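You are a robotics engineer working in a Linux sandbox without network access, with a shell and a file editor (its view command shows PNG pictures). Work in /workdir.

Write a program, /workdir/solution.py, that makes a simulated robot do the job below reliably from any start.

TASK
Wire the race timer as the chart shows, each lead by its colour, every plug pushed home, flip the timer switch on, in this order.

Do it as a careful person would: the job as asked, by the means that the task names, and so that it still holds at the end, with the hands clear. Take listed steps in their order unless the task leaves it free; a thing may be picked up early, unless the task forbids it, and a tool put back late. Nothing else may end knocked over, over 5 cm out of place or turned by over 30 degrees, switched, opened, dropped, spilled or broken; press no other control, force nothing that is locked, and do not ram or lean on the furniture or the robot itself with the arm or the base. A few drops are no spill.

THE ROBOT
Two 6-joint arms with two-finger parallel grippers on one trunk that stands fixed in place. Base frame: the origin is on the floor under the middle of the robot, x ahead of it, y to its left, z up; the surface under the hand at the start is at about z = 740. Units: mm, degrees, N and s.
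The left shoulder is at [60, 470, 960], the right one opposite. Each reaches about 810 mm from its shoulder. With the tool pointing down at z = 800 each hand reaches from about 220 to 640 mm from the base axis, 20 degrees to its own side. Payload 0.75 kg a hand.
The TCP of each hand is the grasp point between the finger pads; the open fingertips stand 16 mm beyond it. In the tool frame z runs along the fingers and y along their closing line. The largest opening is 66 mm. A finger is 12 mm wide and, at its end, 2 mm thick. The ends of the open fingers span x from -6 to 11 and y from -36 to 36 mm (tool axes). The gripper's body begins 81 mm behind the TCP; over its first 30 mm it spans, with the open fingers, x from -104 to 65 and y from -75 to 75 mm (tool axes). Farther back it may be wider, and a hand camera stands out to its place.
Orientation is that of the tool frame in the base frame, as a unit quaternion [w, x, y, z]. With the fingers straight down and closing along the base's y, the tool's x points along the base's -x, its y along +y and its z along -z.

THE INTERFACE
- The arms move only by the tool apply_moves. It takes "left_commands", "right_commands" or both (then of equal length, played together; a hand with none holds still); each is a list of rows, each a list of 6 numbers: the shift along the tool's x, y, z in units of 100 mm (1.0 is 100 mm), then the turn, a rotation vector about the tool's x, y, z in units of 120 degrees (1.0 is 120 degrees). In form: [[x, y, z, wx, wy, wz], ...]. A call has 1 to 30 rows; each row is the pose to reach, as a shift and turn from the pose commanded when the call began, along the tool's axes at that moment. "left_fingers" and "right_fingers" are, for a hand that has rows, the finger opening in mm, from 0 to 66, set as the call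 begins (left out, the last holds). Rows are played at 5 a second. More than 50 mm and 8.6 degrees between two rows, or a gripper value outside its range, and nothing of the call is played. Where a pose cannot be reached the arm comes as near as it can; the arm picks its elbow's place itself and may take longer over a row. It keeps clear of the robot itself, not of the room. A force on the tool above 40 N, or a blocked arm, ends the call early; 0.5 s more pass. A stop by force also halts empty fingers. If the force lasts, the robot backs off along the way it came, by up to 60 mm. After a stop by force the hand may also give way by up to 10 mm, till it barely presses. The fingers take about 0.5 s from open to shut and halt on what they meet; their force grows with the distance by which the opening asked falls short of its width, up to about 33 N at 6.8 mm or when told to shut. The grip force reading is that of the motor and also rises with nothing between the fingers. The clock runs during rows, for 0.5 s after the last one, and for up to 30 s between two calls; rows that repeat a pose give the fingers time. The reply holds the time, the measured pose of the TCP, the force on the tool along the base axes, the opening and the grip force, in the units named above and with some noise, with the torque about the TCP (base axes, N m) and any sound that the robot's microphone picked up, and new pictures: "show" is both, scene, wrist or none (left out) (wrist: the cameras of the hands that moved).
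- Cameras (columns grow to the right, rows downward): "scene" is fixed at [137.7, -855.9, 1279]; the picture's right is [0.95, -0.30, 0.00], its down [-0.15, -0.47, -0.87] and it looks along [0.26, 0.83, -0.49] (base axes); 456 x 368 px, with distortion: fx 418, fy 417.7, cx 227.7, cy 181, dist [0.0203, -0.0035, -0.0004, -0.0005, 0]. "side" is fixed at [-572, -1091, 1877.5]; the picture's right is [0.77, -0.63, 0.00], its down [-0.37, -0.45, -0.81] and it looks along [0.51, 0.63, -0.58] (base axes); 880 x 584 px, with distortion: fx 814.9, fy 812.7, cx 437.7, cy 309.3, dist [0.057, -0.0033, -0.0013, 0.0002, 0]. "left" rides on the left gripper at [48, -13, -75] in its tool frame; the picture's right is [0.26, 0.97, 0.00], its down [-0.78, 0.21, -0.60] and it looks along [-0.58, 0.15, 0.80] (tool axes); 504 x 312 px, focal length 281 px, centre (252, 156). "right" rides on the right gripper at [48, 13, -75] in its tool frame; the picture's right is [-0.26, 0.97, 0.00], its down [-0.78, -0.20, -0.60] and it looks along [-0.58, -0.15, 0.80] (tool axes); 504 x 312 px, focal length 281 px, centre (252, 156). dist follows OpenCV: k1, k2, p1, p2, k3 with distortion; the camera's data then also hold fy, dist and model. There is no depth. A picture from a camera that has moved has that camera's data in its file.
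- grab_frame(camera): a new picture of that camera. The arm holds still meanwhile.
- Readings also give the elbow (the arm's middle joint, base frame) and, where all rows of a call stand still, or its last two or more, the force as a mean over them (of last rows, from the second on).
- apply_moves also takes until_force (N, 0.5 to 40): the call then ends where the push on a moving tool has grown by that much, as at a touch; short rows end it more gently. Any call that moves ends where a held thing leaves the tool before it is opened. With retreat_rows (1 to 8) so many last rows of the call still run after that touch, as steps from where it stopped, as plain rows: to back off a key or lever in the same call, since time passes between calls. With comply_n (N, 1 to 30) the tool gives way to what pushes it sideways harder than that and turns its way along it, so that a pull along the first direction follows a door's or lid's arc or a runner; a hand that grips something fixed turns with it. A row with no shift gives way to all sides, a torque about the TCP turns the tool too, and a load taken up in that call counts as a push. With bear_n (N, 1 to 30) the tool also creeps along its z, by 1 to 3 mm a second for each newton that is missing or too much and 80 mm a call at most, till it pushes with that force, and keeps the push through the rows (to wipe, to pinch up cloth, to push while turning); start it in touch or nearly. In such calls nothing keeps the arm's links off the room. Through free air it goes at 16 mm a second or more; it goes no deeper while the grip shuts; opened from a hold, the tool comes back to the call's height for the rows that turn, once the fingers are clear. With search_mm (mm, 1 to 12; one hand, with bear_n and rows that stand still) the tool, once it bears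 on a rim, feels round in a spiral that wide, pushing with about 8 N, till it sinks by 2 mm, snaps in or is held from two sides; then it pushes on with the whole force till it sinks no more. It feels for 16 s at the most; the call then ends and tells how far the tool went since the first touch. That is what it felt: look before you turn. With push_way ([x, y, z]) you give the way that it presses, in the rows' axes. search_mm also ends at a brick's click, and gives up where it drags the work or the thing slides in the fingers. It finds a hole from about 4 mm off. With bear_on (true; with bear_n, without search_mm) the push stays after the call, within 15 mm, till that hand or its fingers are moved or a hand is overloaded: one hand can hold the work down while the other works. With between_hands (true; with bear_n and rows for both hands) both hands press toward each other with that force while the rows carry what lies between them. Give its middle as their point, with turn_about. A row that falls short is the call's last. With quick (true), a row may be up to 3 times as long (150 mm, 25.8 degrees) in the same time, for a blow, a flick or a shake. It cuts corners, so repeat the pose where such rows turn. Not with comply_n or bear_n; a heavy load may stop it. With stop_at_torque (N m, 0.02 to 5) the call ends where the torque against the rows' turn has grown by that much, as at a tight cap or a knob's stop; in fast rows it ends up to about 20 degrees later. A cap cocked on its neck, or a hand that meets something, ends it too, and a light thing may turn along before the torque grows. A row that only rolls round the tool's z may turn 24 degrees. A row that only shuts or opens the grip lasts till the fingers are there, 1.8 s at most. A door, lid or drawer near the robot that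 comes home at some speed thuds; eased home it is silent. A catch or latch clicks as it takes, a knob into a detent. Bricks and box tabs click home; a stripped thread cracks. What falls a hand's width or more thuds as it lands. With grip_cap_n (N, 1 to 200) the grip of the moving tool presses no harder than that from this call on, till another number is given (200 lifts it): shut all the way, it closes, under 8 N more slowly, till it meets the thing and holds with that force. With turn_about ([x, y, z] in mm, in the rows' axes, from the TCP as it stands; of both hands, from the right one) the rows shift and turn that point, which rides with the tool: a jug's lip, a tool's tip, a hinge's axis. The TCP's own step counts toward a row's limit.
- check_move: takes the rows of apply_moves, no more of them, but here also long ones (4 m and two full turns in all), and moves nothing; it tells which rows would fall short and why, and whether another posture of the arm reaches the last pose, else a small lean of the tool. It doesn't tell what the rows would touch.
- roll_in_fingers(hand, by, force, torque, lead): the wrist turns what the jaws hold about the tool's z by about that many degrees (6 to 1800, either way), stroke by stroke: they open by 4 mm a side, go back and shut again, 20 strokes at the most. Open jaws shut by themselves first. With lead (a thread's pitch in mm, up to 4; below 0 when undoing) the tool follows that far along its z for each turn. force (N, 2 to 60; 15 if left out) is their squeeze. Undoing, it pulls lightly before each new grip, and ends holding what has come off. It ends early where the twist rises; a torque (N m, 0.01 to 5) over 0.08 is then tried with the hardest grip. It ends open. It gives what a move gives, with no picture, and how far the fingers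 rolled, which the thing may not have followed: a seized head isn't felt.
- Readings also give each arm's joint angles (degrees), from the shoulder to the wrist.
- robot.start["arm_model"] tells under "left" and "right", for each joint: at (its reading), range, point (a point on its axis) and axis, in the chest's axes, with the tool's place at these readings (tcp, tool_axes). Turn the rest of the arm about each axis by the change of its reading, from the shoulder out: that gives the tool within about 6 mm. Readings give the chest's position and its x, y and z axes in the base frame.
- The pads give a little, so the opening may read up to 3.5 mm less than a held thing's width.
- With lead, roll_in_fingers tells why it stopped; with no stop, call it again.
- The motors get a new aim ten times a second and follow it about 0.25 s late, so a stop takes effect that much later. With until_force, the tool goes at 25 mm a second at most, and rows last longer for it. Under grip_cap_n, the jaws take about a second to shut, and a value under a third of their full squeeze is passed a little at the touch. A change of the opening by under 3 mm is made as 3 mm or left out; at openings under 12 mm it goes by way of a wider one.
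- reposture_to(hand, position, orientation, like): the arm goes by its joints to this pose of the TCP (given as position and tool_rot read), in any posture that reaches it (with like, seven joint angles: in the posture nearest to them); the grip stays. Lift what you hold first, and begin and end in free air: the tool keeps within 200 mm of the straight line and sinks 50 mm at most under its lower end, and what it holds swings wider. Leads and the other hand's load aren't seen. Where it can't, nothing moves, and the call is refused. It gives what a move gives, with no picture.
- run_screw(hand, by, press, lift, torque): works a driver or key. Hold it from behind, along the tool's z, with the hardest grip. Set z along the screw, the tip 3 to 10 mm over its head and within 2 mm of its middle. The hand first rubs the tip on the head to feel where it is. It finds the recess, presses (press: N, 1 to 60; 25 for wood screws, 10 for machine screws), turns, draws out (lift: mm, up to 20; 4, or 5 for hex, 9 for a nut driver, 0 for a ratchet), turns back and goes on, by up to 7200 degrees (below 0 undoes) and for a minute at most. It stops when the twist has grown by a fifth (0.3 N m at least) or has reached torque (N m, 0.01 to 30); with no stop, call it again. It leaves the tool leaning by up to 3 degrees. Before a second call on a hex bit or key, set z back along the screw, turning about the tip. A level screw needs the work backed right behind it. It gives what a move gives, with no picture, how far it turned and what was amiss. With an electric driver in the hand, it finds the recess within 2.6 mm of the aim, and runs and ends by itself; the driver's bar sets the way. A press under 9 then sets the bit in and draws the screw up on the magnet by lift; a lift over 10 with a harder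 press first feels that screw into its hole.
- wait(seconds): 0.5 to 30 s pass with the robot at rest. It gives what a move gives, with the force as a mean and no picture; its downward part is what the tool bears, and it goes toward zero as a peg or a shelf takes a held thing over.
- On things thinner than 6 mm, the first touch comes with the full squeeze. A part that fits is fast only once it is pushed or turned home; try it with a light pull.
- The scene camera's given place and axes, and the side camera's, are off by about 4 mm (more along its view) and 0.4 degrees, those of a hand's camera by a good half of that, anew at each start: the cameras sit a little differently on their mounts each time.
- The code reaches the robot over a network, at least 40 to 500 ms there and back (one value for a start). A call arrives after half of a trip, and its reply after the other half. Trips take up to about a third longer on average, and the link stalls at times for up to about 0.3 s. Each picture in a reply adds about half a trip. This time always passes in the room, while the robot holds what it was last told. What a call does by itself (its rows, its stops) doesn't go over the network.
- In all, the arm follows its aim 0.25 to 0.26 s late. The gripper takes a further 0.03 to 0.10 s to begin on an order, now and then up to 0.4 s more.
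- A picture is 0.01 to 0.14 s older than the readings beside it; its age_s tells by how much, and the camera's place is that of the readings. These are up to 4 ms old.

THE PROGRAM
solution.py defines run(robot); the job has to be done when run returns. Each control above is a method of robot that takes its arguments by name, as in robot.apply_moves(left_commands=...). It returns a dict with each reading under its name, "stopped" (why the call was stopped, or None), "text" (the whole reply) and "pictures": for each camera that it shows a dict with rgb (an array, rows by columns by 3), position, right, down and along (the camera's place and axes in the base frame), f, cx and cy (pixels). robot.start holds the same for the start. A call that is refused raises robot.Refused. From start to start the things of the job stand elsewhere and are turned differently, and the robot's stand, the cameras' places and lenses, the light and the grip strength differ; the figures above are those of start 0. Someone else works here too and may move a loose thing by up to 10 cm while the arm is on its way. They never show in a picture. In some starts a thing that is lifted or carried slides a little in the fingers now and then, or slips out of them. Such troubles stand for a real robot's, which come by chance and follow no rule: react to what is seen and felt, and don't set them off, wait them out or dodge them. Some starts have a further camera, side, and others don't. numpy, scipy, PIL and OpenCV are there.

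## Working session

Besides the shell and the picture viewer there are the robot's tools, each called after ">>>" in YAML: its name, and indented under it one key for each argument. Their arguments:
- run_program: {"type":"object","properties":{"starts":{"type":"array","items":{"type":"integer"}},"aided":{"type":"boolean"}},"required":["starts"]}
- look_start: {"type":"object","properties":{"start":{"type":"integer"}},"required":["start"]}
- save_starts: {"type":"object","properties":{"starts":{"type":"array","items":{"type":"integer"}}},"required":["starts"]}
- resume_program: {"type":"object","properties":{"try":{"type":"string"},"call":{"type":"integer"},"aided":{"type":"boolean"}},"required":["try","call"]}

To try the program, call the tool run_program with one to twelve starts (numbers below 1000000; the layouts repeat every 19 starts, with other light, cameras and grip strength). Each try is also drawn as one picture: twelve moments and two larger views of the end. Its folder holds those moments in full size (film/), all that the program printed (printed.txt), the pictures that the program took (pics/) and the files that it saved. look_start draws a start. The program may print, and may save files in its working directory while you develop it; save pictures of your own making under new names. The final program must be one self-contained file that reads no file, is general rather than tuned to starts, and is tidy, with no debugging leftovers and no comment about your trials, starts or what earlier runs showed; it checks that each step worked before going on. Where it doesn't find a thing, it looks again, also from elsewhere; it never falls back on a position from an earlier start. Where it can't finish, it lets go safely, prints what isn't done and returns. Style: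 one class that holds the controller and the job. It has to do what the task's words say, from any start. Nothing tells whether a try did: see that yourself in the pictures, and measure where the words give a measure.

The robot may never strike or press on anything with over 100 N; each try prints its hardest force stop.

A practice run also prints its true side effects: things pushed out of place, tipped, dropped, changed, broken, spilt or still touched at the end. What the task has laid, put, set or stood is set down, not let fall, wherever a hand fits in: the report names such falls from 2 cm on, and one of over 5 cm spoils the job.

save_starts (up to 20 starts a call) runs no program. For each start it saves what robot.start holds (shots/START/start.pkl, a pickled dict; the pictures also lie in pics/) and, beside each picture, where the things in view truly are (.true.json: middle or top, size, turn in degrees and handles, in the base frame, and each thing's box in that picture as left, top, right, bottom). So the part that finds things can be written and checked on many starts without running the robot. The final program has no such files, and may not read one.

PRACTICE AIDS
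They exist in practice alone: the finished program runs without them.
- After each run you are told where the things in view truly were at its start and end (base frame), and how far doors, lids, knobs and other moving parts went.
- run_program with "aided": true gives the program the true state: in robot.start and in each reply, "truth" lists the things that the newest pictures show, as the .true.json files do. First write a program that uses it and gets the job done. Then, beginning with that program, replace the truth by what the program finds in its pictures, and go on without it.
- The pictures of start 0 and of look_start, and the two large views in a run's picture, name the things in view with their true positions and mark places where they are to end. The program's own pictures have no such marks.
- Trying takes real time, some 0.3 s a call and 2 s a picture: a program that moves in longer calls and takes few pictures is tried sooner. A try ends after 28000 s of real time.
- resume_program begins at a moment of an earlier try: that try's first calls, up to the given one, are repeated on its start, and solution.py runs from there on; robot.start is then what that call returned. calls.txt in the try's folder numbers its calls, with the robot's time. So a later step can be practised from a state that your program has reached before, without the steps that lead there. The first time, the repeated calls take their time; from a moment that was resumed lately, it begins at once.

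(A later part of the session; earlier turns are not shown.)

```bash
cd /workdir && cat parts/e_ctl.py
```

```text
# ---------------------------------------------------------------- the controller and the job

# What is unknown about an arm, with its spread: joint offsets, sag under load, play,
# a fixed offset at the tool, and a remainder that holds only near the present posture.
ARM_SPREADS = np.r_[[1.0, 1.0, 1.0, 2.5, 2.5, 3.0], [0.0, 0.1, 0.25, 1.0, 1.0, 0.0],
                    [0.0, 0.2, 0.2, 0.4, 0.4, 0.0], [2.0, 2.0, 2.0, 0.5, 0.5, 0.5],
                    [1.5, 1.5, 1.5, 0.3, 0.3, 0.3]]
BASE_SPREADS = np.array([25.0, 25.0, 3.0, 3.0])
ARM_SLOTS = {"left": slice(4, 34), "right": slice(34, 64)}
# The shares of a run-up's length that are still to go, row by row.
RUN_UP = (1, 1, 0.8, 0.6, 0.45, 0.3, 0.2, 0.1, 0.04, 0, 0)
# How far each joint moves in a run-up at the least, so that its friction is overcome.
LEAST_RUN = np.array([1.6, 1.5, 2.0, 1.5, 1.5, 0.0])
UP, INWARD = np.array([0.0, 0.0, 1.0]), np.array([1.0, 0.0, 0.0])
# From where the left hand looks at the boxes, as x, y, z, heading and tilt; the right does so in mirror image.
BEARING_STATIONS = ((-130, 40, 150, -10, 20), (-110, 100, 130, -50, 20), (-110, 230, 130, 0, 30),
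                    (-130, 180, 140, 35, 20), (-170, 80, 140, -10, 20), (-150, 10, 120, -15, 25),
                    (-160, 150, 150, -30, 15), (-140, 250, 130, -20, 25))
# From where it looks down at the table, as y.
TABLE_STATIONS = (470, 350, 230, 110, 0)
# Places at which it looks for a plug that is not where it should be.
SEARCH_PLACES = np.array(list(itertools.product((-100, -215), range(-480, 481, 160))), float)
# The tilts and sideways leans of the fingers on a plug, and the height of a plug's middle while it is carried.
TILTS, LEANS = np.array([8, 14, 20, 28, 36]), np.array([0, -10, 10])
HOLDS = np.array([hold_pose(tilt) for tilt in TILTS])
CARRY_HEIGHT = 45.0
# The order of the leads: each is drawn in over the loops of those before it, and has to wait outside them.
ORDER = ("blue", "red", "grey", "yellow", "black")
# The quality from which a sighting of a plug is trusted.
SURE = 0.8
# How far out a plug may be measured to stand and still count as home.
HOME = 2.5
MOST_MOVES, MOST_FAILURES = 32, 12
# The forces of a push in N, and the turns through which the plug is rocked under each of them.
PUSH_FORCES = (10, 14, 18, 21, 24)
ROCKING = 2.5 * np.array([(0, math.sin(phase), math.cos(phase)) for phase in np.arange(9) * np.pi / 4] + [(0, 0, 0)] * 2)


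class RaceTimerJob:
    """Keeps track of where the hands truly are, moves them, and does the job."""

    def __init__(self, robot):
        self.robot = robot
        self.reply = robot.start
        self.shoulders = {hand: np.add(robot.start["arm_model"][hand]["point"][1], self.reply["chest position"])
                          for hand in HANDS}
        self.base = np.eye(4)
        self.errors = np.zeros(64)
        self.covariance = np.diag(np.r_[BASE_SPREADS, ARM_SPREADS, ARM_SPREADS] ** 2) + 1e-8 * np.eye(64)
        self.given_mounts = {hand: inverse(self.reading(hand)) @ make_view(self.reply["pictures"][hand])["pose"]
                             for hand in HANDS}
        self.mounts = dict(self.given_mounts)
        self.aims = {hand: self.reading(hand) for hand in HANDS}
        self.runs = {}
        self.hand = "left"
        self.filled = set()
        self.gaps = dict.fromkeys(SOCKETS, np.inf)
        self.loose = []
        self.cords = {}
        self.ends = {}
        self.searched = set()
        self.failures = []
        self.tipping = 1.0
        self.switched = False
        self.held = None
        self.grip = np.eye(4)

    # ------------------------------------------------------------ where the hands are

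    def reading(self, hand):
        w, x, y, z = self.reply[hand + "_tool_rot"]
        return pose(self.reply[hand + "_position"], Rotation.from_quat([x, y, z, w]).as_matrix())

    def angles(self, hand, reading=None):
        return backward(self.shoulders[hand], self.reading(hand) if reading is None else reading)

    def opening(self, hand):
        return self.reply[hand + "_gripper_width"]

    def base_pose(self):
        return heading_pose(self.errors[:3], self.errors[3]) @ self.base

    def in_base(self, vector):
        return self.base_pose()[:3, :3].T @ vector

    def true_tool(self, hand, reading):
        """Where the tool truly is for a reading, and how that depends on the estimated errors."""
        offsets, sag, play, at_tool, remainder = self.errors[ARM_SLOTS[hand]].reshape(5, 6)
        angles = self.angles(hand, reading)
        loads = joint_loads(*forward(self.shoulders[hand], angles))
        leaning = np.tanh(loads / 0.03)
        bent, points, axes = forward(self.shoulders[hand], angles + offsets + sag * loads + play * leaning)
        base = self.base_pose()
        tool = nudge(base @ bent @ nudge(np.eye(4), at_tool), remainder)
        joints = lever(axes @ base[:3, :3].T, tool[:3, 3] - place(base, points))
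        jacobian = np.zeros((6, 64))
        jacobian[:3, :3] = np.eye(3)
        jacobian[:, 3:4] = lever([UP], [tool[:3, 3] - self.errors[:3]])
        jacobian[:, ARM_SLOTS[hand]] = np.hstack([joints, joints * loads, joints * leaning,
                                                  np.kron(np.eye(2), tool[:3, :3]), np.eye(6)])
        return tool, jacobian

    def tool(self, hand):
        return self.true_tool(hand, self.reading(hand))[0]

    def rough_angles(self, hand, target):
        """About the joint readings at which the tool truly is at target."""
        offsets, sag, play = self.errors[ARM_SLOTS[hand]].reshape(5, 6)[:3]
        angles = self.angles(hand, inverse(self.base_pose()) @ target)
        loads = joint_loads(*forward(self.shoulders[hand], angles))
        return angles - offsets - sag * loads - play * np.tanh(loads / 0.03)

    def solve(self, hand, target):
        """The reading at which the tool truly is at target."""
        goal = target
        for _ in range(3):
            reading = forward(self.shoulders[hand], self.rough_angles(hand, goal))[0]
            miss = offset(self.true_tool(hand, reading)[0], target)
            goal = nudge(goal, miss)
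        return reading

    def learn(self, jacobian, step, information):
        """Take in a measured step from the expected pose, with the information it carries."""
        spread = self.covariance @ jacobian.T
        gain = spread @ np.linalg.solve(information @ jacobian @ spread + np.eye(len(step)), information)
        self.errors = self.errors + gain @ step
        self.covariance = self.covariance - gain @ spread.T
        self.covariance = (self.covariance + self.covariance.T) / 2

    def take(self, hand, reply):
        """Make a reply the present state; what was learnt of a posture fades as the arm leaves it."""
        before = self.angles(hand)
        self.reply = reply
        kept = np.exp(-(0.3 + np.linalg.norm(self.angles(hand) - before)) / 150.0)
        slots = np.arange(ARM_SLOTS[hand].stop - 6, ARM_SLOTS[hand].stop)
        self.errors[slots] *= kept
        self.covariance[slots] *= kept
        self.covariance[:, slots] *= kept
        self.covariance[slots, slots] += (1 - kept ** 2) * ARM_SPREADS[-6:] ** 2

    # ------------------------------------------------------------ looking

    def view(self, hand, margin=10):
        """A picture from a hand at rest, posed where that hand is believed to be."""
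        view = make_view(self.robot.grab_frame(camera=hand)["pictures"][hand])
        view["hand"], view["reading"] = hand, view["pose"] @ inverse(self.given_mounts[hand])
        shift = (inverse(self.given_mounts[hand]) @ self.mounts[hand])[:3, 3]
        view["hidden"] = finger_mask(hand, self.opening(hand), view["hidden"].shape, margin, shift)
        self.pose_view(view)
        return view

    def pose_view(self, view):
        """Set a view's pose by the present estimate; gives its dependence on the errors."""
        tool, jacobian = self.true_tool(view["hand"], view["reading"])
        view["tool"], view["pose"] = tool, tool @ self.mounts[view["hand"]]
        jacobian[:3] += np.radians(np.cross(jacobian[3:].T, view["pose"][:3, 3] - tool[:3, 3]).T)
        return jacobian

    def take_bearings(self, view, guesses=None, least_holes=0):
        """Correct the estimate by the boxes in a view. Gives the sockets seen, or None if nothing fits."""
        jacobian = self.pose_view(view)
        noise = np.diag([0.15, 0.15, 0.15, 0.05, 0.05, 0.05]) ** 2
        covariance = jacobian @ self.covariance @ jacobian.T + noise
        reaches = (7, 5, 3, 2, 2) if guesses else (5, 3, 2, 2)
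        empty = [name for name in SOCKETS if name not in self.filled]
        fits = [fit_boxes(view, guess, covariance, reaches, empty) for guess in guesses or [np.zeros(6)]]
        step, gained, fitting, sought, holes = max(fits, key=lambda fit: fit[2] / max(1, fit[3]) + 0.06 * len(fit[4]))
        view["fit"] = (step, fitting, sought, holes)
        least_fitting = 0.6 * sought if guesses else 0.3 * sought if holes else max(25, 0.5 * sought)
        if len(holes) < least_holes or fitting < least_fitting:
            return None
        gained = gained + 1e-6 * np.eye(6)
        measured = step + np.linalg.solve(gained, np.linalg.solve(covariance, step))
        self.learn(jacobian, measured, np.linalg.inv(np.linalg.inv(gained) + noise))
        self.pose_view(view)
        return holes

    # ------------------------------------------------------------ moving

    def play(self, hand, aims, fingers=None):
        """Play aims (commanded poses in the base frame) as rows. Gives whether all were played."""
        rows = [self.aims[hand]]
        for aim in aims:
            step = offset(rows[-1], aim)
            count = 1 + int(max(np.linalg.norm(step[:3]) / 45.0, np.linalg.norm(step[3:]) / 8.0))
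            rows += [nudge(rows[-1], step * (index + 1) / count) for index in range(count)]
        for first in range(1, len(rows), 30):
            steps = [offset(np.eye(4), inverse(self.aims[hand]) @ row) for row in rows[first:first + 30]]
            order = {hand + "_commands": (np.array(steps) / (100, 100, 100, 120, 120, 120)).tolist()}
            if fingers is not None:
                order[hand + "_fingers"] = float(fingers)
            self.take(hand, self.robot.apply_moves(**order))
            self.aims[hand] = self.reading(hand) if self.reply["stopped"] else rows[first:first + 30][-1]
            if self.reply["stopped"]:
                return False
        return True

    def line(self, hand, start, end, pace):
        """Aims that take the tool along a straight line while the wrist's joints turn evenly."""
        first, last = self.angles(hand, start), self.angles(hand, end)
        count = 1 + int(max(np.linalg.norm(end[:3, 3] - start[:3, 3]) / pace, np.abs(last - first).max() / 7.0))
        aims = []
        for share in np.arange(1, count) / count:
            axes = forward(self.shoulders[hand], first + share * (last - first))[0][:3, :3]
            angles = self.angles(hand, pose(start[:3, 3] + share * (end[:3, 3] - start[:3, 3]), axes))
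            angles[1:3] = np.clip(angles[1:3], JOINT_RANGES[1:3, 0] + 2, JOINT_RANGES[1:3, 1] - 2)
            aims.append(forward(self.shoulders[hand], angles)[0])
        return aims + [end]

    def follow(self, hand, readings, fingers=None):
        """Take the tool through readings, leading each joint by what its friction makes it trail."""
        shoulder, before, aims = self.shoulders[hand], self.angles(hand), []
        lag = self.angles(hand, self.aims[hand]) - before
        for angles in [self.angles(hand, reading) for reading in readings]:
            lag = np.clip(lag + 1.5 * (angles - before), *lag_band(shoulder, angles))
            aims.append(forward(shoulder, angles + lag)[0])
            before = angles
        if not self.play(hand, aims + aims[-1:], fingers):
            raise RuntimeError("the %s arm was stopped on its way" % hand)

    def shift(self, hand, step, pace=12.0):
        """Move the tool straight by a step."""
        end = shifted(self.reading(hand), *self.in_base(step))
        self.follow(hand, self.line(hand, self.reading(hand), end, pace))

    def neutral_aim(self, hand, reading):
        """The aim for a reading when friction pulls neither way."""
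        angles = self.angles(hand, reading)
        return forward(self.shoulders[hand], angles + np.mean(lag_band(self.shoulders[hand], angles), 0))[0]

    def relax(self, hand):
        """Stay, but stop pressing on anything."""
        self.play(hand, [self.neutral_aim(hand, self.reading(hand))] * 2)

    def set_fingers(self, hand, opening):
        return self.play(hand, [self.aims[hand]] * 3, opening)

    def plugged_blocks(self):
        return [socket_place(name) + np.array([(-38, -9, -8), (0, 9, 8)]) for name in self.filled]

    def clearance(self, tool, opening):
        return np.minimum(hand_clearance(list(OBSTACLES) + self.plugged_blocks(), tool, opening),
                          hand_clearance(BASE_PLATE, inverse(self.base_pose()) @ tool, opening))

    def travel(self, hand, stops, height, pace=35.0, fingers=None):
        """Take the tool through true poses, between them at no less than a height and clear of the boxes."""
        opening = max(self.opening(hand), fingers or 0)
        stops = [self.tool(hand)] + list(stops)
        room = min(12.0, min(self.clearance(stop, opening) for stop in stops) - 3.0)
        for level in height + np.arange(0, 200, 20):
            raised = [shifted(stop, z=max(0, level - stop[2, 3])) for stop in stops]
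            path = [self.reading(hand)]
            for stop in raised[bool(stops[0][2, 3] > level - 8):] + stops[-1:] * bool(stops[-1][2, 3] < level):
                path += self.line(hand, path[-1], self.solve(hand, stop), pace)
            if all(self.clearance(self.true_tool(hand, reading)[0], opening) > room for reading in path[2:]):
                break
        self.follow(hand, path[1:], fingers)

    def run_up(self, hand, target, way, length, fingers=None, free=True):
        """Come to a true pose along a way on which the joints' friction lags alike each time.

        A run-up through free air measures that lag; the next ones along the same way allow for it.
        """
        shoulder, back = self.shoulders[hand], self.in_base(-length * way)
        signs, lag = self.runs.get((hand, tuple(way)), (None, np.zeros(6)))
        goal = self.angles(hand, self.solve(hand, target)) + lag
        aim = forward(shoulder, goal)[0]
        path = np.array([self.angles(hand, shifted(aim, *(back * share))) for share in RUN_UP])
        if free:
            signs = np.where(path[0] - goal < -0.05, -1, 1)
        path += np.outer(ramp(np.array(RUN_UP), 0.3, 1), signs * np.maximum(0, LEAST_RUN - signs * (path[0] - goal)))
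        aims = [forward(shoulder, angles)[0] for angles in path]
        if not self.play(hand, self.line(hand, self.aims[hand], aims[0], 15.0) + aims, fingers):
            raise RuntimeError("the %s arm was stopped near its goal" % hand)
        if free:
            self.runs[hand, tuple(way)] = signs, np.clip(goal - self.angles(hand), -3, 3)

    def holding_aim(self, hand, way):
        """The aim that keeps the tool where it is, with the lag of a run-up."""
        return forward(self.shoulders[hand], self.angles(hand) + self.runs[hand, tuple(way)][1])[0]

    def loaded(self, hand, aim, point, force):
        """The aim at which the soft joints leave the tool where it is while a point of it pushes with a force."""
        angles = self.angles(hand, aim)
        tool, points, axes = forward(self.shoulders[hand], angles)
        torques = np.cross(axes, place(tool, point) - points) @ self.in_base(force) / 1000.0
        return forward(self.shoulders[hand], angles + torques / JOINT_STIFFNESS)[0]

    def rest_pose(self, hand):
        return self.base_pose() @ tool_pose((290, 400 * SIDE[hand], TABLE_HEIGHT + 230), 0, 10)

    def park(self, hand):
        if np.linalg.norm(offset(self.tool(hand), self.rest_pose(hand))[:3]) > 40:
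            self.travel(hand, [self.rest_pose(hand)], 130)

    def use(self, hand):
        """Let a hand have the table to itself."""
        if hand != self.hand:
            self.park(self.hand)
        self.hand = hand

    def calibrate(self):
        """Find the boxes, the cameras' true mounts, and how far each arm is from its readings."""
        views = {name: make_view(picture) for name, picture in self.reply["pictures"].items()}
        for hand in HANDS:
            views[hand].update(hidden=finger_mask(hand, 66, views[hand]["hidden"].shape, 8), worth=0.4)
        self.base = inverse(guess_boxes(list(views.values()), TABLE_HEIGHT)[0])
        for hand in HANDS:
            self.park(hand)
            tips = self.view(hand)
            tips.update(pose=self.given_mounts[hand], hidden=tips["hidden"] & False,
                        even=np.maximum(tips["even"], views[hand]["even"]))
            self.mounts[hand] = shifted(self.given_mounts[hand], *fit_mount(tips))
        for hand in HANDS:
            self.use(hand)
            self.find_boxes(hand)
            self.survey(hand)

    def find_boxes(self, hand):
        """Look at the boxes from one side and another until four views agree."""
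        unbiased, fitted, missed = (self.errors.copy(), self.covariance.copy()), 0, 0
        for x, y, z, heading, tilt in 3 * BEARING_STATIONS:
            self.travel(hand, [tool_pose((x, SIDE[hand] * y, z), SIDE[hand] * heading, tilt)], 120)
            view = self.view(hand)
            guesses = search_boxes(view, 5, 2) if fitted else search_boxes(view, 14, 4)
            found = self.take_bearings(view, guesses, 1 if fitted else 2) is not None
            fitted, missed = fitted + found, missed + (fitted > 0 and not found)
            if fitted == 4:
                return
            if missed > 2 * fitted:
                (self.errors, self.covariance), fitted, missed = map(np.copy, unbiased), 0, 0
        if fitted < 2:
            raise RuntimeError("the %s hand's camera did not find the boxes" % hand)
```

```bash
cd /workdir && cat parts/f_plan.py
```

```text
    # ------------------------------------------------------------ looking for plugs

    def look(self, hand):
        """Note the loose plugs that a hand's camera shows. Gives the view and these plugs."""
        view = self.view(hand, 12)
        self.take_bearings(view)
        table = table_map(view, box_bounds() + self.plugged_blocks())
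        plugs = find_plugs(view, table) if table else []
        known = list(plugs)
        for old in self.loose:
            again = [plug for plug in plugs if plug["colour"] == old["colour"] and unmoved(plug["pose"], old["pose"])]
            if again or not table or not wholly_seen(table, old["pose"]):
                known.append(old)
            elif old["quality"] >= SURE:
                self.searched.discard(old["colour"])
        self.loose = []
        for plug in sorted(known, key=lambda plug: -plug["quality"]):
            if not any(same_plug(plug, other) for other in self.loose):
                self.loose.append(plug)
        return view, plugs

    def look_down(self, hand, x, y, height):
        self.use(hand)
        self.travel(hand, [tool_pose((x - 70, y, height), 0, -20)], 140, fingers=66)
        self.look(hand)

    def survey(self, hand):
        for y in TABLE_STATIONS:
            self.look_down(hand, -120, SIDE[hand] * y, 205)

    def forget(self, colour):
        self.loose = [plug for plug in self.loose if plug["colour"] != colour]
        self.searched.discard(colour)

    def failures_at(self, plug):
        return [move for move in self.failures if move["plug"]["colour"] == plug["colour"] and same_plug(move["plug"], plug)]

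    def join_ends(self, colour):
        """Settle which sightings are a lead's ends, and how its cord lies. An end that is not seen has no quality."""
        fixed = [{"colour": colour, "pose": home_pose(name), "quality": 2.0, "socket": name}
                 for name in self.filled if SOCKETS[name][1] == colour]
        sightings = fixed + [plug for plug in self.loose if plug["colour"] == colour
                             and plug["quality"] > 0.5 + 0.13 * min(2, len(self.failures_at(plug)))]
        if not sightings:
            self.ends.pop(colour, None)
            return
        first = spot_of(sightings[0]["pose"])
        guess = np.r_[first[:2] - LENGTHS[colour] * toward(first[2]), first[2] + 180]
        if colour in self.cords:
            near, far = sorted(end_spots(self.cords[colour]), key=lambda spot: np.linalg.norm((spot - first)[:2]))
            guess = far if np.linalg.norm((near - first)[:2]) < 60 else guess
        unseen = {"colour": colour, "pose": spot_pose(guess), "quality": 0}
        options = [(sightings[0]["quality"] + (0 if fixed else 0.5), (sightings[0], unseen))]
        for pair in itertools.combinations(sightings, 2):
            one, other = (spot_of(end["pose"]) for end in pair)
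            if np.linalg.norm((one - other)[:2]) < LENGTHS[colour] + 30:
                bends = winding(lay_cord(one, other, LENGTHS[colour]))
                options.append((pair[0]["quality"] + pair[1]["quality"] - bends / 800, pair))
        self.ends[colour] = max(options, key=lambda option: option[0])[1]
        self.cords[colour] = lay_cord(*(spot_of(end["pose"]) for end in self.ends[colour]), LENGTHS[colour])

    def doubtful_places(self, colour):
        """Where to look for a lead's plugs: where they are thought to be, and round about if one is not seen."""
        if colour not in self.ends:
            return list(self.cords[colour][[0, -1]] if colour in self.cords else []) + list(SEARCH_PLACES)
        ends = self.ends[colour]
        places = [end["pose"][:2, 3] for end in ends if end["quality"] < SURE]
        if ends[1]["quality"] == 0:
            within = np.linalg.norm(SEARCH_PLACES - ends[0]["pose"][:2, 3], axis=1) < LENGTHS[colour] + 80
            places += sorted(SEARCH_PLACES[within], key=lambda spot: np.linalg.norm(spot - places[-1]))[:7]
        return places

    def find(self, colour):
        """Look until a lead's plugs are seen well, or no place is left to look at."""
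        looked = []
        self.join_ends(colour)
        while colour not in self.searched and len(looked) < 16:
            places = [spot for spot in self.doubtful_places(colour) if all(np.linalg.norm(spot - done) > 40 for done in looked)]
            if not places:
                break
            looked.append(places[0])
            x, y = np.clip(places[0] + (30, 0), (-200, -520), (-95, 520))
            middle = place(inverse(self.base_pose()), (x, y, 0))[1]
            self.look_down(self.hand if SIDE[self.hand] * middle > -30 else HANDS[int(middle < 0)], x, y, 165)
            self.join_ends(colour)
        self.searched.add(colour)

    # ------------------------------------------------------------ planning

    def empty_sockets(self, colour):
        """The empty sockets of a lead, from left to right."""
        return [name for name in SOCKETS if SOCKETS[name][1] == colour and name not in self.filled]

    def waiting(self):
        return [colour for colour in ORDER if self.empty_sockets(colour)]

    def sooner(self, colour):
        return [other for other in self.waiting() if ORDER.index(other) < ORDER.index(colour)]

    def plugged(self, apart_from):
        return [colour for colour in ORDER if len(self.empty_sockets(colour)) < 2 and colour != apart_from]

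    def strain(self, hand, tools, opening):
        """How awkward poses of the tool are: zero if at ease, above 100 if out of the question."""
        room = joint_room(self.angles(hand, inverse(self.base_pose()) @ tools) - self.errors[ARM_SLOTS[hand]][:6])
        clearance = self.clearance(tools, opening)
        return excess(-room, -25, 10) + excess(-clearance, -12, 4) + 100 * ((room < 5) | (clearance < 2))

    def pushes(self, hand, socket):
        """For each tilt, the cost of pushing a plug into a socket with a hand."""
        plug = plug_at(SOCKETS[socket][1], socket_place(socket) + 5 * INWARD)
        return self.strain(hand, plug @ HOLDS, 13) + ((TILTS - 20) / 14) ** 2

    def takes(self, spots, sockets):
        """For each socket, the cost of taking plugs at spots and pushing them in, if need be with a second grip."""
        grips = np.array([self.strain(hand, spot_pose(spots)[:, None] @ HOLDS[::2], 30) for hand in HANDS])
        uses = [np.array([self.pushes(hand, socket)[::2] for hand in HANDS]) for socket in sockets]
        return [np.minimum((grips + np.minimum(use[:, None], 7)).min((0, 2)), 14) for use in uses]

    def clutter(self, colour, points):
        """The cost of what is in the fingers' way at places for a plug of a lead, and of setbacks there."""
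        cost = np.zeros(points.shape[:-1])
        for other, cord in self.cords.items():
            cost += 2.0 * (other != colour) * ramp(distance_from(cord, points), 35, 10)
        for other in self.plugged(colour):
            cost += 7 * ramp(loop_depth(other, points), -55, -10)
        for failed in self.failures:
            if failed["plug"]["colour"] == colour:
                cost += 2 * (np.linalg.norm(points - failed["plug"]["pose"][:2, 3], axis=-1) < 40)
        return cost

    def work_left(self, colour, cords):
        """A guess at the cost of wiring a lead that lies so. It is led by the plug that heads for its socket."""
        sockets, ends, costs = self.empty_sockets(colour), end_spots(cords), []
        if len(sockets) == 1:
            return self.takes(ends[:, 0], sockets)[0] + self.clutter(colour, cords[:, 0])
        for end, other in ((ends[:, 0], ends[:, 1]), (ends[:, 1], ends[:, 0])):
            on_left = end[:, 1] > other[:, 1]
            ahead = np.where(on_left, SOCKETS[sockets[0]][0] - end[:, 1], end[:, 1] - SOCKETS[sockets[1]][0])
            costs.append(np.where(on_left, *self.takes(end, sockets)) + self.clutter(colour, end[:, :2])
                         + excess(-ahead, 30, 50) + abs(ahead) / 200)
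        depths = intrusion(colour, cords, self.sooner(colour) + self.plugged(colour))
        return (np.min(costs, 0) * (0.4 if self.sooner(colour) else 1.0)
                + 8 * ramp(depths.max(1), -25, 5) + 8 * ramp(depths, -20, 20).mean(1))

    def sweep_cost(self, colour, shapes, allowed_winding):
        """The cost of what a lead does on its way: bending, being shoved, nearing the edge, catching other leads."""
        held, far = shapes[:, :, 0], shapes[:, :, -1]
        steps = np.diff(far, axis=1, prepend=far[:, :1])
        strides = np.linalg.norm(steps, axis=2)
        shoved = np.maximum(0, (steps * toward(end_spots(shapes)[..., 1, 2])).sum(2)).sum(1)
        cost = excess(winding(shapes).max(1), allowed_winding, 45) + excess(shoved, 5, 10)
        cost += np.linalg.norm(np.diff(held, axis=1), axis=2).sum(1) / 500
        cost += excess(-edge_room(far).min(1), max(-50, -edge_room(far[0, 0])), 15)
        cost += excess(-edge_room(shapes).min((1, 2)), max(-20, -edge_room(shapes[0, 0]).min()), 15)
        for other, cord in self.cords.items():
            if other != colour:
                cost += np.minimum((strides * ramp(distance_from(cord, far), 22, 10)).sum(1) / 40, 2.5)
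        for other in self.plugged(colour):
            cost += np.minimum((strides * ramp(loop_depth(other, far), -25, 0)).sum(1) / 8, 12)
            cost += 6 * (ramp(abs(loop_depth(other, held)), 32, 15) * (held[..., 0] > -LOOP_ALOFT[other])).max(1)
        return cost

    def rest_cost(self, colour, cords):
        """The cost of leaving a lead lying so: near the edge, or across other leads and their plugs."""
        cost = excess(-edge_room(cords), -105, 28).mean(1)
        points = np.concatenate([cords, (cords[:, 1:] + cords[:, :-1]) / 2], 1)
        for other in self.waiting():
            if other != colour and other in self.cords:
                cost += 1.5 * ramp(distance_from(self.cords[other], points).min(1), 25, 8)
                for end in self.cords[other][[0, -1]]:
                    cost += 2 * ramp(np.linalg.norm(points - end, axis=2).min(1), 35, 15)
        return cost

    def plugging_ways(self, colour, cord, socket):
        """Paths into a socket for the plug at a cord's start, the shapes that the cord takes, and their costs."""
        others = [name for name in self.empty_sockets(colour) if name != socket]
        paths = plugging_paths(end_spots(cord)[0], cord[-1], socket)
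        shapes = drag(cord, paths, not others)
        cost, far = self.sweep_cost(colour, shapes, 110 if others else 220), end_spots(shapes[:, -1])[:, 1]
        for other in others:
            crossed = (far[:, 1] - SOCKETS[socket][0]) * (SOCKETS[other][0] - SOCKETS[socket][0]) < 0
            cost += 8 * crossed + self.takes(far, [other])[0] + self.clutter(colour, far[:, :2])
            cost += self.rest_cost(colour, shapes[:, -1]) + excess(-edge_room(far), -100, 35) + excess(far[:, 0], -70, 25)
        return paths[:, :-1], shapes, cost

    def shifting_ways(self, colour, cord):
        """Paths to other places for the plug at a cord's start, the shapes that the cord takes, and their costs."""
        anchored, paths = len(self.empty_sockets(colour)) == 1, shifting_paths(end_spots(cord)[0], cord[-1])
        shapes = drag(cord, paths, anchored)
        cords = shapes[:, -1]
        cost = 4 + self.sweep_cost(colour, shapes, 220 if anchored else 100) + self.rest_cost(colour, cords)
        cost += self.clutter(colour, cords[:, 0]) + excess(winding(cords), 120 if anchored else 25, 40)
        return paths, shapes, cost + (0 if anchored else self.clutter(colour, cords[:, -1]) / 2)

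    def carrying_cost(self, colour, hand, holds, paths):
        """The strain of carrying a plug along paths, in each of the holds; an anchored cord must stay slack."""
        cost = self.strain(hand, spot_pose(paths[:, 2:], CARRY_HEIGHT)[:, :, None] @ holds, 26).max(1)
        for socket in self.filled:
            if SOCKETS[socket][1] == colour:
                reach = np.linalg.norm(paths[..., :2] - socket_place(socket)[:2], axis=2)
                cost += excess(reach.max(1), max(reach[0, 0], LENGTHS[colour] - 45), 8)[:, None]
        return cost

    def gripping_cost(self, hand, plug):
        """For each tilt, the cost of taking a plug where it lies, and the best lean for that."""
        holds = np.array([[hold_pose(tilt, lean) for lean in LEANS] for tilt in TILTS])
        costs = self.strain(hand, lying(plug["pose"]) @ holds, 30) + 0.12 * abs(LEANS)
        cost = costs.min(1) + self.clutter(plug["colour"], plug["pose"][:2, 3]) + min(plug["crowding"], 3) / 2
        for failed in self.failures_at(plug):
            cost += (failed["hand"] == hand) * (0.5 + (TILTS == failed["tilt"]))
        return cost + 3 * ramp(plug["quality"], SURE, 0.6), LEANS[costs.argmin(1)]

    def moves(self, colour, sockets):
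        """The best moves with either plug of a lead: into one of the sockets, or to a place that leaves less to do."""
        unseen = min(end["quality"] for end in self.ends[colour]) == 0
        for plug, cord in zip(self.ends[colour], (self.cords[colour], self.cords[colour][::-1])):
            if plug["quality"] == 0 or "socket" in plug:
                continue
            for socket in [None] + sockets:
                if socket:
                    paths, shapes, cost = self.plugging_ways(colour, cord, socket)
                    cost += 12 * unseen
                else:
                    paths, shapes, cost = self.shifting_ways(colour, cord)
                    left = self.work_left(colour, np.vstack([shapes[:, -1], [cord]]))
                    revealing = np.linalg.norm(shapes[:, -1, -1] - cord[-1], axis=1) > 70
                    cost += left[:-1] + 100 * ~(revealing if unseen else left[:-1] < left[-1] - 1)
                handy = np.argsort(cost)[:400]
                for hand in HANDS:
                    grips, leans = self.gripping_cost(hand, plug)
                    costs = cost[handy, None] + grips + self.carrying_cost(colour, hand, HOLDS, paths[handy])
                    costs += self.pushes(hand, socket) if socket else abs(TILTS - 15) / 20
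                    way, tilt = np.unravel_index(costs.argmin(), costs.shape)
                    if costs.min() < 100:
                        yield {"cost": costs.min(), "plug": plug, "hand": hand, "tilt": TILTS[tilt], "lean": leans[tilt],
                               "socket": socket, "path": paths[handy[way]], "shapes": shapes[handy[way]]}

    def next_move(self):
        """Clear away any lead that a loop would cover; when there is none, go on with the next lead."""
        found = [colour for colour in self.waiting() if colour in self.ends]
        moves = [move for colour in found if len(self.empty_sockets(colour)) == 2
                 and intrusion(colour, self.cords[colour], self.sooner(colour)).max() > 0
                 for move in self.moves(colour, [])]
        for colour in found:
            moves = moves or list(self.moves(colour, self.empty_sockets(colour)))
        return min(moves, key=lambda move: move["cost"], default=None)
```

```bash
cd /workdir && cat parts/g_job.py
```

```text
    # ------------------------------------------------------------ taking and putting down

    def correct_grip(self, tool, plug):
        """Note how a plug sits in the fingers; these centre it and set its heading."""
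        step = offset(np.eye(4), inverse(tool @ self.grip) @ plug)
        self.grip = self.grip @ nudge(np.eye(4), step * (1, 0, 1, 0, 1, 0))

    def measure_grip(self, view):
        """Find how the plug sits in the fingers. Gives whether it was seen there."""
        bare = dict(view, hidden=np.zeros_like(view["hidden"]))
        plug, fitting = measure_plug(bare, self.held, view["tool"] @ self.grip, HELD_SPREADS)
        view["held"] = (plug, fitting)
        if fitting > 0.45:
            self.correct_grip(view["tool"], plug)
        return fitting > 0.45

    def locate(self, hand, plug):
        """Look at a plug from close by, and give its pose."""
        stations = [lying(plug["pose"]) @ tool_pose((-back, 0, 85), 0, tilt)
                    for back, tilt in ((27, 0), (45, 10), (10, -10), (65, 20), (-10, -20))]
        self.travel(hand, [min(stations, key=lambda tool: round(self.strain(hand, tool, 66) / 3))], 100, fingers=66)
        view, plugs = self.look(hand)
        near = [seen["pose"] for seen in plugs if same_plug(seen, plug) and seen["colour"] == plug["colour"]
                and abs(wrap(heading_of(seen["pose"]) - heading_of(plug["pose"]))) < 40]
        found, fitting = measure_plug(view, plug["colour"], lying((near + [plug["pose"]])[0]), CLOSE_SPREADS)
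        view["held"] = (found, fitting)
        if not near and fitting < 0.8:
            raise RuntimeError("the %s plug is not where it was seen" % plug["colour"])
        return lying(found)

    def pick(self, move):
        """Take a plug off the table by the sides of its body."""
        hand, colour, hold = move["hand"], move["plug"]["colour"], hold_pose(move["tilt"], move["lean"])
        width = PLUGS[colour][0]
        self.use(hand)
        plug = self.locate(hand, move["plug"])
        self.run_up(hand, shifted(plug @ hold, z=20), -UP, 40, fingers=width + 16)
        view = self.view(hand, 3)
        closer, fitting = measure_plug(view, colour, plug, CLOSE_SPREADS)
        view["held"] = (closer, fitting)
        if fitting < 0.45:
            raise RuntimeError("the %s plug is not under the fingers" % colour)
        plug, gap = lying(closer), 16 if move["plug"]["crowding"] < 0.5 else 11
        self.run_up(hand, shifted(plug @ hold, z=-3), -UP, 40, fingers=width + gap, free=False)
        self.relax(hand)
        rise = (self.tool(hand) - plug @ hold)[2, 3]
        if rise > 7:
            raise RuntimeError("the fingers came down on something at the %s plug" % colour)
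        self.grip = inverse(hold_pose(move["tilt"]))
        self.correct_grip(self.tool(hand), shifted(plug, z=min(0, rise)))
        self.rise = rise
        if not self.set_fingers(hand, 0) or abs(self.opening(hand) - width) > 3:
            self.set_fingers(hand, 0)
        if width > BODY_HEIGHT and abs(self.opening(hand) - (BODY_HEIGHT - 1.2)) < 1.5:
            self.tip_over(hand, colour)
            raise RuntimeError("the %s plug stood on its narrow side" % colour)
        if abs(self.opening(hand) - (width - 1.2)) > 1.8:
            raise RuntimeError("the fingers shut to %.1f mm on the %s plug" % (self.opening(hand), colour))
        self.held = colour
        self.shift(hand, (CARRY_HEIGHT - BODY_HEIGHT / 2) * UP)
        if not self.measure_grip(self.view(hand)):
            raise RuntimeError("the %s plug does not sit well in the fingers" % colour)

    def sits_well(self, socket):
        """Whether the fingers hold enough of the plug, and leave room for it to go home."""
        x, _, z = place(inverse(self.grip), (TIP_REAR, 0, TIP_DEPTH))
        return x > -12 and z < -1 and hand_clearance(OBSTACLES, home_pose(socket) @ inverse(self.grip), 13) > 1

    def tip_over(self, hand, colour):
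        """Lay a plug that is held by its wide sides down on one of these: on the other one the next time."""
        start, options = way_out(spot_of(self.held_plug(hand))), []
        for x, swing, roll in itertools.product((start[0], -150), (0, -30, 30), (-42, 42)):
            plug = heading_pose((x, start[1], 13), start[2] + swing, 0, roll)
            cost = self.strain(hand, plug @ inverse(self.grip), 22) + self.clutter(colour, plug[:2, 3])
            options.append((cost + abs(swing) / 40 + abs(x - start[0]) / 60 + 4 * (roll * self.tipping > 0), roll, plug))
        _, self.tipping, plug = min(options, key=lambda option: option[0])
        self.shift(hand, 25 * UP)
        self.carry(hand, [shifted(plug, z=22)])
        self.run_up(hand, plug @ inverse(self.grip), -UP, 22, free=False)
        self.relax(hand)
        self.set_fingers(hand, BODY_HEIGHT + 8)
        self.shift(hand, -35 * np.sign(self.tipping) * lying(plug)[:3, 1] + 6 * UP, 8)
        self.shift(hand, 60 * UP, 15)

    def carry(self, hand, plugs):
        """Take the held plug through poses."""
        tools = [plug @ inverse(self.grip) for plug in plugs]
        self.travel(hand, tools, min(tool[2, 3] for tool in tools), 22)

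    def held_plug(self, hand):
        return self.tool(hand) @ self.grip

    def draw(self, hand, path, shapes):
        """Draw a lead along a path by its held plug. It, and any lead that it brushes, has to be looked at again."""
        self.cords[self.held] = shapes[-1]
        for colour, cord in self.cords.items():
            if min(distance_from(cord, shapes[0]).min(), distance_from(cord, shapes[:, LINKS // 2:]).min()) < 18:
                self.forget(colour)
        self.carry(hand, spot_pose(np.vstack([way_out(spot_of(self.held_plug(hand))), path[2:]]), CARRY_HEIGHT))

    def put_down(self, hand, spot):
        self.run_up(hand, shifted(spot_pose(spot) @ inverse(self.grip), z=-2), -UP, 35, free=False)
        self.relax(hand)
        colour, self.held = self.held, None
        self.set_fingers(hand, PLUGS[colour][0] + 13)
        self.shift(hand, 60 * UP, 15)

    def lay_aside(self, hand):
        """Lay the held plug down at the handiest place that the present grip allows."""
        colour, spot = self.held, spot_of(self.held_plug(hand))
        far = max(end_spots(self.cords[colour]), key=lambda end: np.linalg.norm((end - spot)[:2]))
        paths, shapes, cost = self.shifting_ways(colour, lay_cord(spot, far, LENGTHS[colour]))
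        cost += self.work_left(colour, shapes[:, -1]) + self.carrying_cost(colour, hand, inverse(self.grip)[None], paths)[:, 0]
        self.draw(hand, paths[cost.argmin()], shapes[cost.argmin()])
        self.put_down(hand, paths[cost.argmin(), -1])

    # ------------------------------------------------------------ plugging in

    def tip(self, hand):
        return place(self.held_plug(hand), tip_of(self.held))

    def bring_tip(self, hand, tip, free):
        self.run_up(hand, plug_at(self.held, tip) @ inverse(self.grip), INWARD, 22, free=free)

    def sight_socket(self, hand, socket):
        """Measure the held plug and its socket in one picture. Gives whether each of them was seen."""
        view = self.view(hand, 1)
        return self.measure_grip(view), socket in (self.take_bearings(view) or ())

    def line_up(self, hand, socket):
        """Bring the plug to rest a little way before its socket."""
        before, misses = socket_place(socket) - 16 * INWARD, 0
        for _ in range(4):
            self.bring_tip(hand, before, True)
            plug_seen, socket_seen = self.sight_socket(hand, socket)
            misses = 0 if plug_seen else misses + 1
            if misses == 2 or self.opening(hand) < 8 or not self.sits_well(socket):
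                raise RuntimeError("the %s plug has slipped in the fingers" % self.held)
            if plug_seen and socket_seen and np.linalg.norm(self.tip(hand) - before) < 4:
                return

    def feel_face(self, hand, socket):
        """Touch the box below the socket, as one camera does not tell well how far off it is.

        Gives where the tip is believed to be when it is truly at the socket's mouth.
        """
        hole = socket_place(socket)
        for depth in (6, 12):
            self.bring_tip(hand, hole + (depth, 0, -5 - HOLES[self.held][1]), False)
            felt, sight = self.tip(hand)[0], hole - (self.tool(hand) @ self.mounts[hand])[:3, 3]
            if felt < depth - 2.5:
                self.felt = felt
                self.shift(hand, -12 * INWARD)
                return hole + felt * sight / sight[0]
        raise RuntimeError("the plug did not touch the box below the %s socket" % socket)

    def push(self, hand, mouth):
        """Push the plug on with a growing force. Gives whether its pin went in, and whether it snapped home.

        The joints' friction takes up much of a steady push, so the plug is rocked about its tip meanwhile.
        """
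        point, lift = place(self.grip, tip_of(self.held)), 0.0
        self.pushed = []
        for force in PUSH_FORCES:
            plug = plug_at(self.held, mouth + (self.tip(hand)[0] - mouth[0]) * INWARD)
            level = self.neutral_aim(hand, self.solve(hand, plug @ inverse(self.grip)))
            pivot = pose(place(level, point))
            rocked = [pivot @ pose(axes=turn(self.in_base(vector))) @ inverse(pivot) @ level for vector in ROCKING]
            moved = self.play(hand, [self.loaded(hand, aim, point, (force, 0, lift)) for aim in rocked])
            snapped, entered = "snap" in self.reply["text"], self.tip(hand)[0] > mouth[0] + 3.2
            sunk = mouth[2] - self.held_plug(hand)[2, 3]
            self.pushed.append((force, self.tip(hand)[0] - mouth[0], snapped, sunk, self.reply[hand + "_force"]))
            if snapped or not moved or abs(sunk) > 5 or (force > PUSH_FORCES[0] and not entered):
                break
            lift += sunk
        self.relax(hand)
        return entered, snapped

    def release_at(self, hand, socket):
        colour, self.held = self.held, None
        self.set_fingers(hand, PLUGS[colour][0] + 12)
        self.shift(hand, (-15, 0, 45))
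        self.filled.add(socket)

    def back_off(self, hand):
        """Draw the plug back from its socket, unless that holds it fast. Gives whether it came."""
        start = self.tip(hand)[0]
        self.shift(hand, -14 * INWARD, 6)
        if self.tip(hand)[0] > start - 5:
            self.relax(hand)
            return False
        self.shift(hand, -14 * INWARD)
        return True

    def insert(self, hand, socket):
        """Put the held plug into its socket and push it home."""
        colour, shifts = self.held, [(0, 0), (0, -1.8), (0, 1.8), (1.8, 0), (-1.8, 0)]
        self.line_up(hand, socket)
        mouth, jams = self.feel_face(hand, socket), 0
        while shifts and jams < 2:
            self.line_up(hand, socket)
            aimed = mouth + (0, shifts[0][0], shifts[0][1] - 0.4)
            self.bring_tip(hand, aimed + (3, 0.6 * SIDE[hand], 0), False)
            point, aim = place(self.grip, tip_of(colour)), self.holding_aim(hand, INWARD)
            self.play(hand, [self.loaded(hand, aim, point, force * INWARD) for force in (3, 6, 8, 8)])
            entered, snapped = self.push(hand, aimed)
            if snapped or not self.back_off(hand):
                self.release_at(hand, socket)
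                if snapped:
                    self.gaps[socket] = 0.0
                else:
                    self.secure(socket)
                return
            jams, shifts = jams + entered, shifts[not entered:]
        raise RuntimeError("the %s plug did not go home in the %s socket" % (colour, socket))

    def advance(self, move):
        """Make one move with a lead."""
        hand, socket = move["hand"], move["socket"]
        self.pick(move)
        if socket and not self.sits_well(socket):
            raise RuntimeError("the %s plug sits too far forward or back in the fingers" % self.held)
        self.draw(hand, move["path"], move["shapes"])
        if socket:
            self.insert(hand, socket)
        else:
            self.put_down(hand, move["path"][-1])

    def let_go(self):
        """After a setback, lay down what is held and bring the hand up."""
        hand, stopped = self.hand, self.reply["stopped"]
        with contextlib.suppress(RuntimeError, self.robot.Refused):
            self.relax(hand)
            if self.held and self.opening(hand) > 8 and not stopped:
                self.lay_aside(hand)
        with contextlib.suppress(RuntimeError, self.robot.Refused):
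            if self.held and self.opening(hand) > 8:
                self.put_down(hand, way_out(spot_of(self.held_plug(hand))))
        self.held = None
        with contextlib.suppress(RuntimeError, self.robot.Refused):
            self.relax(hand)
            self.set_fingers(hand, np.clip(self.opening(hand), 28, 66))
            self.shift(hand, max(0, 90 - self.tool(hand)[2, 3]) * UP, 15)

    def attempt(self, step, *details):
        """Take a step of the job. Gives whether it went without a setback."""
        try:
            step(*details)
        except (RuntimeError, self.robot.Refused) as setback:
            print("Setback:", setback)
            self.let_go()
            return False
        return True

    def wire(self):
        """Make moves until every socket is filled, or nothing is left to try."""
        for _ in range(MOST_MOVES):
            if not self.waiting() or len(self.failures) >= MOST_FAILURES:
                return
            for colour in self.waiting():
                self.attempt(self.find, colour)
            move = self.next_move()
            if move is None:
                self.searched.clear()
                return
            if not self.attempt(self.advance, move):
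                self.failures.append(move)
            self.forget(move["plug"]["colour"])

    # ------------------------------------------------------------ checking, and the switch

    def easiest_push(self, socket):
        """The hand and the tilt that suit a socket best."""
        return min((cost + 2 * (hand != self.hand), hand, tilt) for hand in HANDS
                   for tilt, cost in zip(TILTS, self.pushes(hand, socket)))[1:]

    def standing_out(self, socket):
        """How far the plug of a socket is from home: infinite if the socket is empty, None if that is not seen."""
        colour, (hand, tilt) = SOCKETS[socket][1], self.easiest_push(socket)
        home = home_pose(socket)
        self.use(hand)
        for back, rise in ((25, 50), (10, 60), (45, 45)):
            self.travel(hand, [shifted(home @ hold_pose(min(tilt, 20)), x=-back, z=rise)], 95, fingers=50)
            view = self.view(hand, 3)
            self.take_bearings(view)
            plug, fitting = measure_plug(view, colour, shifted(home, x=-2), SEATED_SPREADS)
            view["held"] = (plug, fitting)
            if fitting > 0.55:
                return home[0, 3] - plug[0, 3]
            if find_hole(view, view["pose"], socket, 2) is not None:
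                return np.inf
        return None

    def reseat(self, socket, gap):
        """Take hold of a plug that stands out of its socket, and push it home."""
        colour, (hand, tilt) = SOCKETS[socket][1], self.easiest_push(socket)
        tool = plug_at(colour, socket_place(socket) + (PLUGS[colour][1] - gap) * INWARD) @ hold_pose(tilt)
        self.run_up(hand, shifted(tool, z=25), -UP, 30, fingers=PLUGS[colour][0] + 13)
        self.run_up(hand, tool, -UP, 30, free=False)
        self.set_fingers(hand, 0)
        self.held, self.grip = colour, inverse(hold_pose(tilt))
        self.push(hand, self.tip(hand) * (0, 1, 1))
        self.release_at(hand, socket)

    def secure(self, socket):
        """Look at a socket's plug and push it home if it stands out; if it is gone, the socket is empty again."""
        gap = self.standing_out(socket)
        for _ in range(2):
            if gap is not None and HOME < gap < np.inf:
                self.reseat(socket, gap)
                gap = self.standing_out(socket)
        if gap is not None:
            self.gaps[socket] = gap
        if gap == np.inf:
            self.filled.remove(socket)
            self.forget(SOCKETS[socket][1])

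    def inspect(self):
        for socket in sorted(self.filled, key=lambda name: -SIDE[self.hand] * SOCKETS[name][0]):
            self.attempt(self.secure, socket)

    def unwired(self):
        return [name for name in SOCKETS if self.gaps[name] > HOME]

    def look_at_switch(self, hand):
        for x, y, z, tilt in ((-60, 0, 125, 25), (-40, 15, 140, 30), (-90, -15, 130, 20)):
            self.travel(hand, [tool_pose((x, SWITCH_ON + y, z), 0, tilt)], 120, fingers=66)
            view = self.view(hand, 3)
            knob = find_knob(view) if self.take_bearings(view) is not None else None
            if knob is not None:
                return knob
        raise RuntimeError("the switch is not in sight")

    def switch_on(self):
        """Set the open fingers down round the switch's knob and slide it over with one of them."""
        options = []
        for hand, heading, tilt in itertools.product(HANDS, (0, 10, 20), (20, 28, 36, 44, 52)):
            tool = tool_pose((0, 0, 0), -SIDE[hand] * heading, tilt)
            tool[:3, 3] = (SWITCH_X - 2, SWITCH_ON, SWITCH_HEIGHT) - place(tool, (TIP_REAR, 0, TIP_DEPTH))
            options.append((self.strain(hand, shifted(tool, y=15, z=25), 32) + heading / 15 + tilt / 30, hand, tool))
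        _, hand, tool = min(options, key=lambda option: option[0])
        self.use(hand)
        knob = self.look_at_switch(hand)
        for most in (8, 12, 16, 16):
            if knob < SWITCH_ON + 2:
                break
            self.travel(hand, [shifted(tool, y=knob - SWITCH_ON, z=45)], 125)
            self.run_up(hand, shifted(tool, y=knob - SWITCH_ON, z=25), -UP, 25, fingers=32)
            self.run_up(hand, shifted(tool, y=knob - SWITCH_ON), -UP, 25, free=False)
            self.shift(hand, (0, SWITCH_ON - knob - 10, 0), 5)
            aim = self.aims[hand]
            for force in range(2, most + 1, 2):
                self.play(hand, [self.loaded(hand, aim, (0, 0, 10), (0, -force, 0))] * 2)
                if self.tool(hand)[1, 3] < tool[1, 3] - 17:
                    break
            self.relax(hand)
            self.shift(hand, (0, 7, 0))
            self.shift(hand, 45 * UP)
            knob = self.look_at_switch(hand)
        self.switched = knob < SWITCH_ON + 2

    def do_job(self):
        if self.attempt(self.calibrate):
            for _ in range(3):
                self.wire()
                self.inspect()
                if not self.unwired():
                    break
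        for _ in range(3):
            if not self.unwired() and not self.switched:
                self.attempt(self.switch_on)
        self.attempt(self.park, self.hand)
        undone = ["plug home in the %s socket" % name for name in self.unwired()]
        undone += [] if self.switched else ["switch on"]
        print("Not done: " + ", ".join(undone) if undone else "All leads are plugged in and the timer is on.")
```

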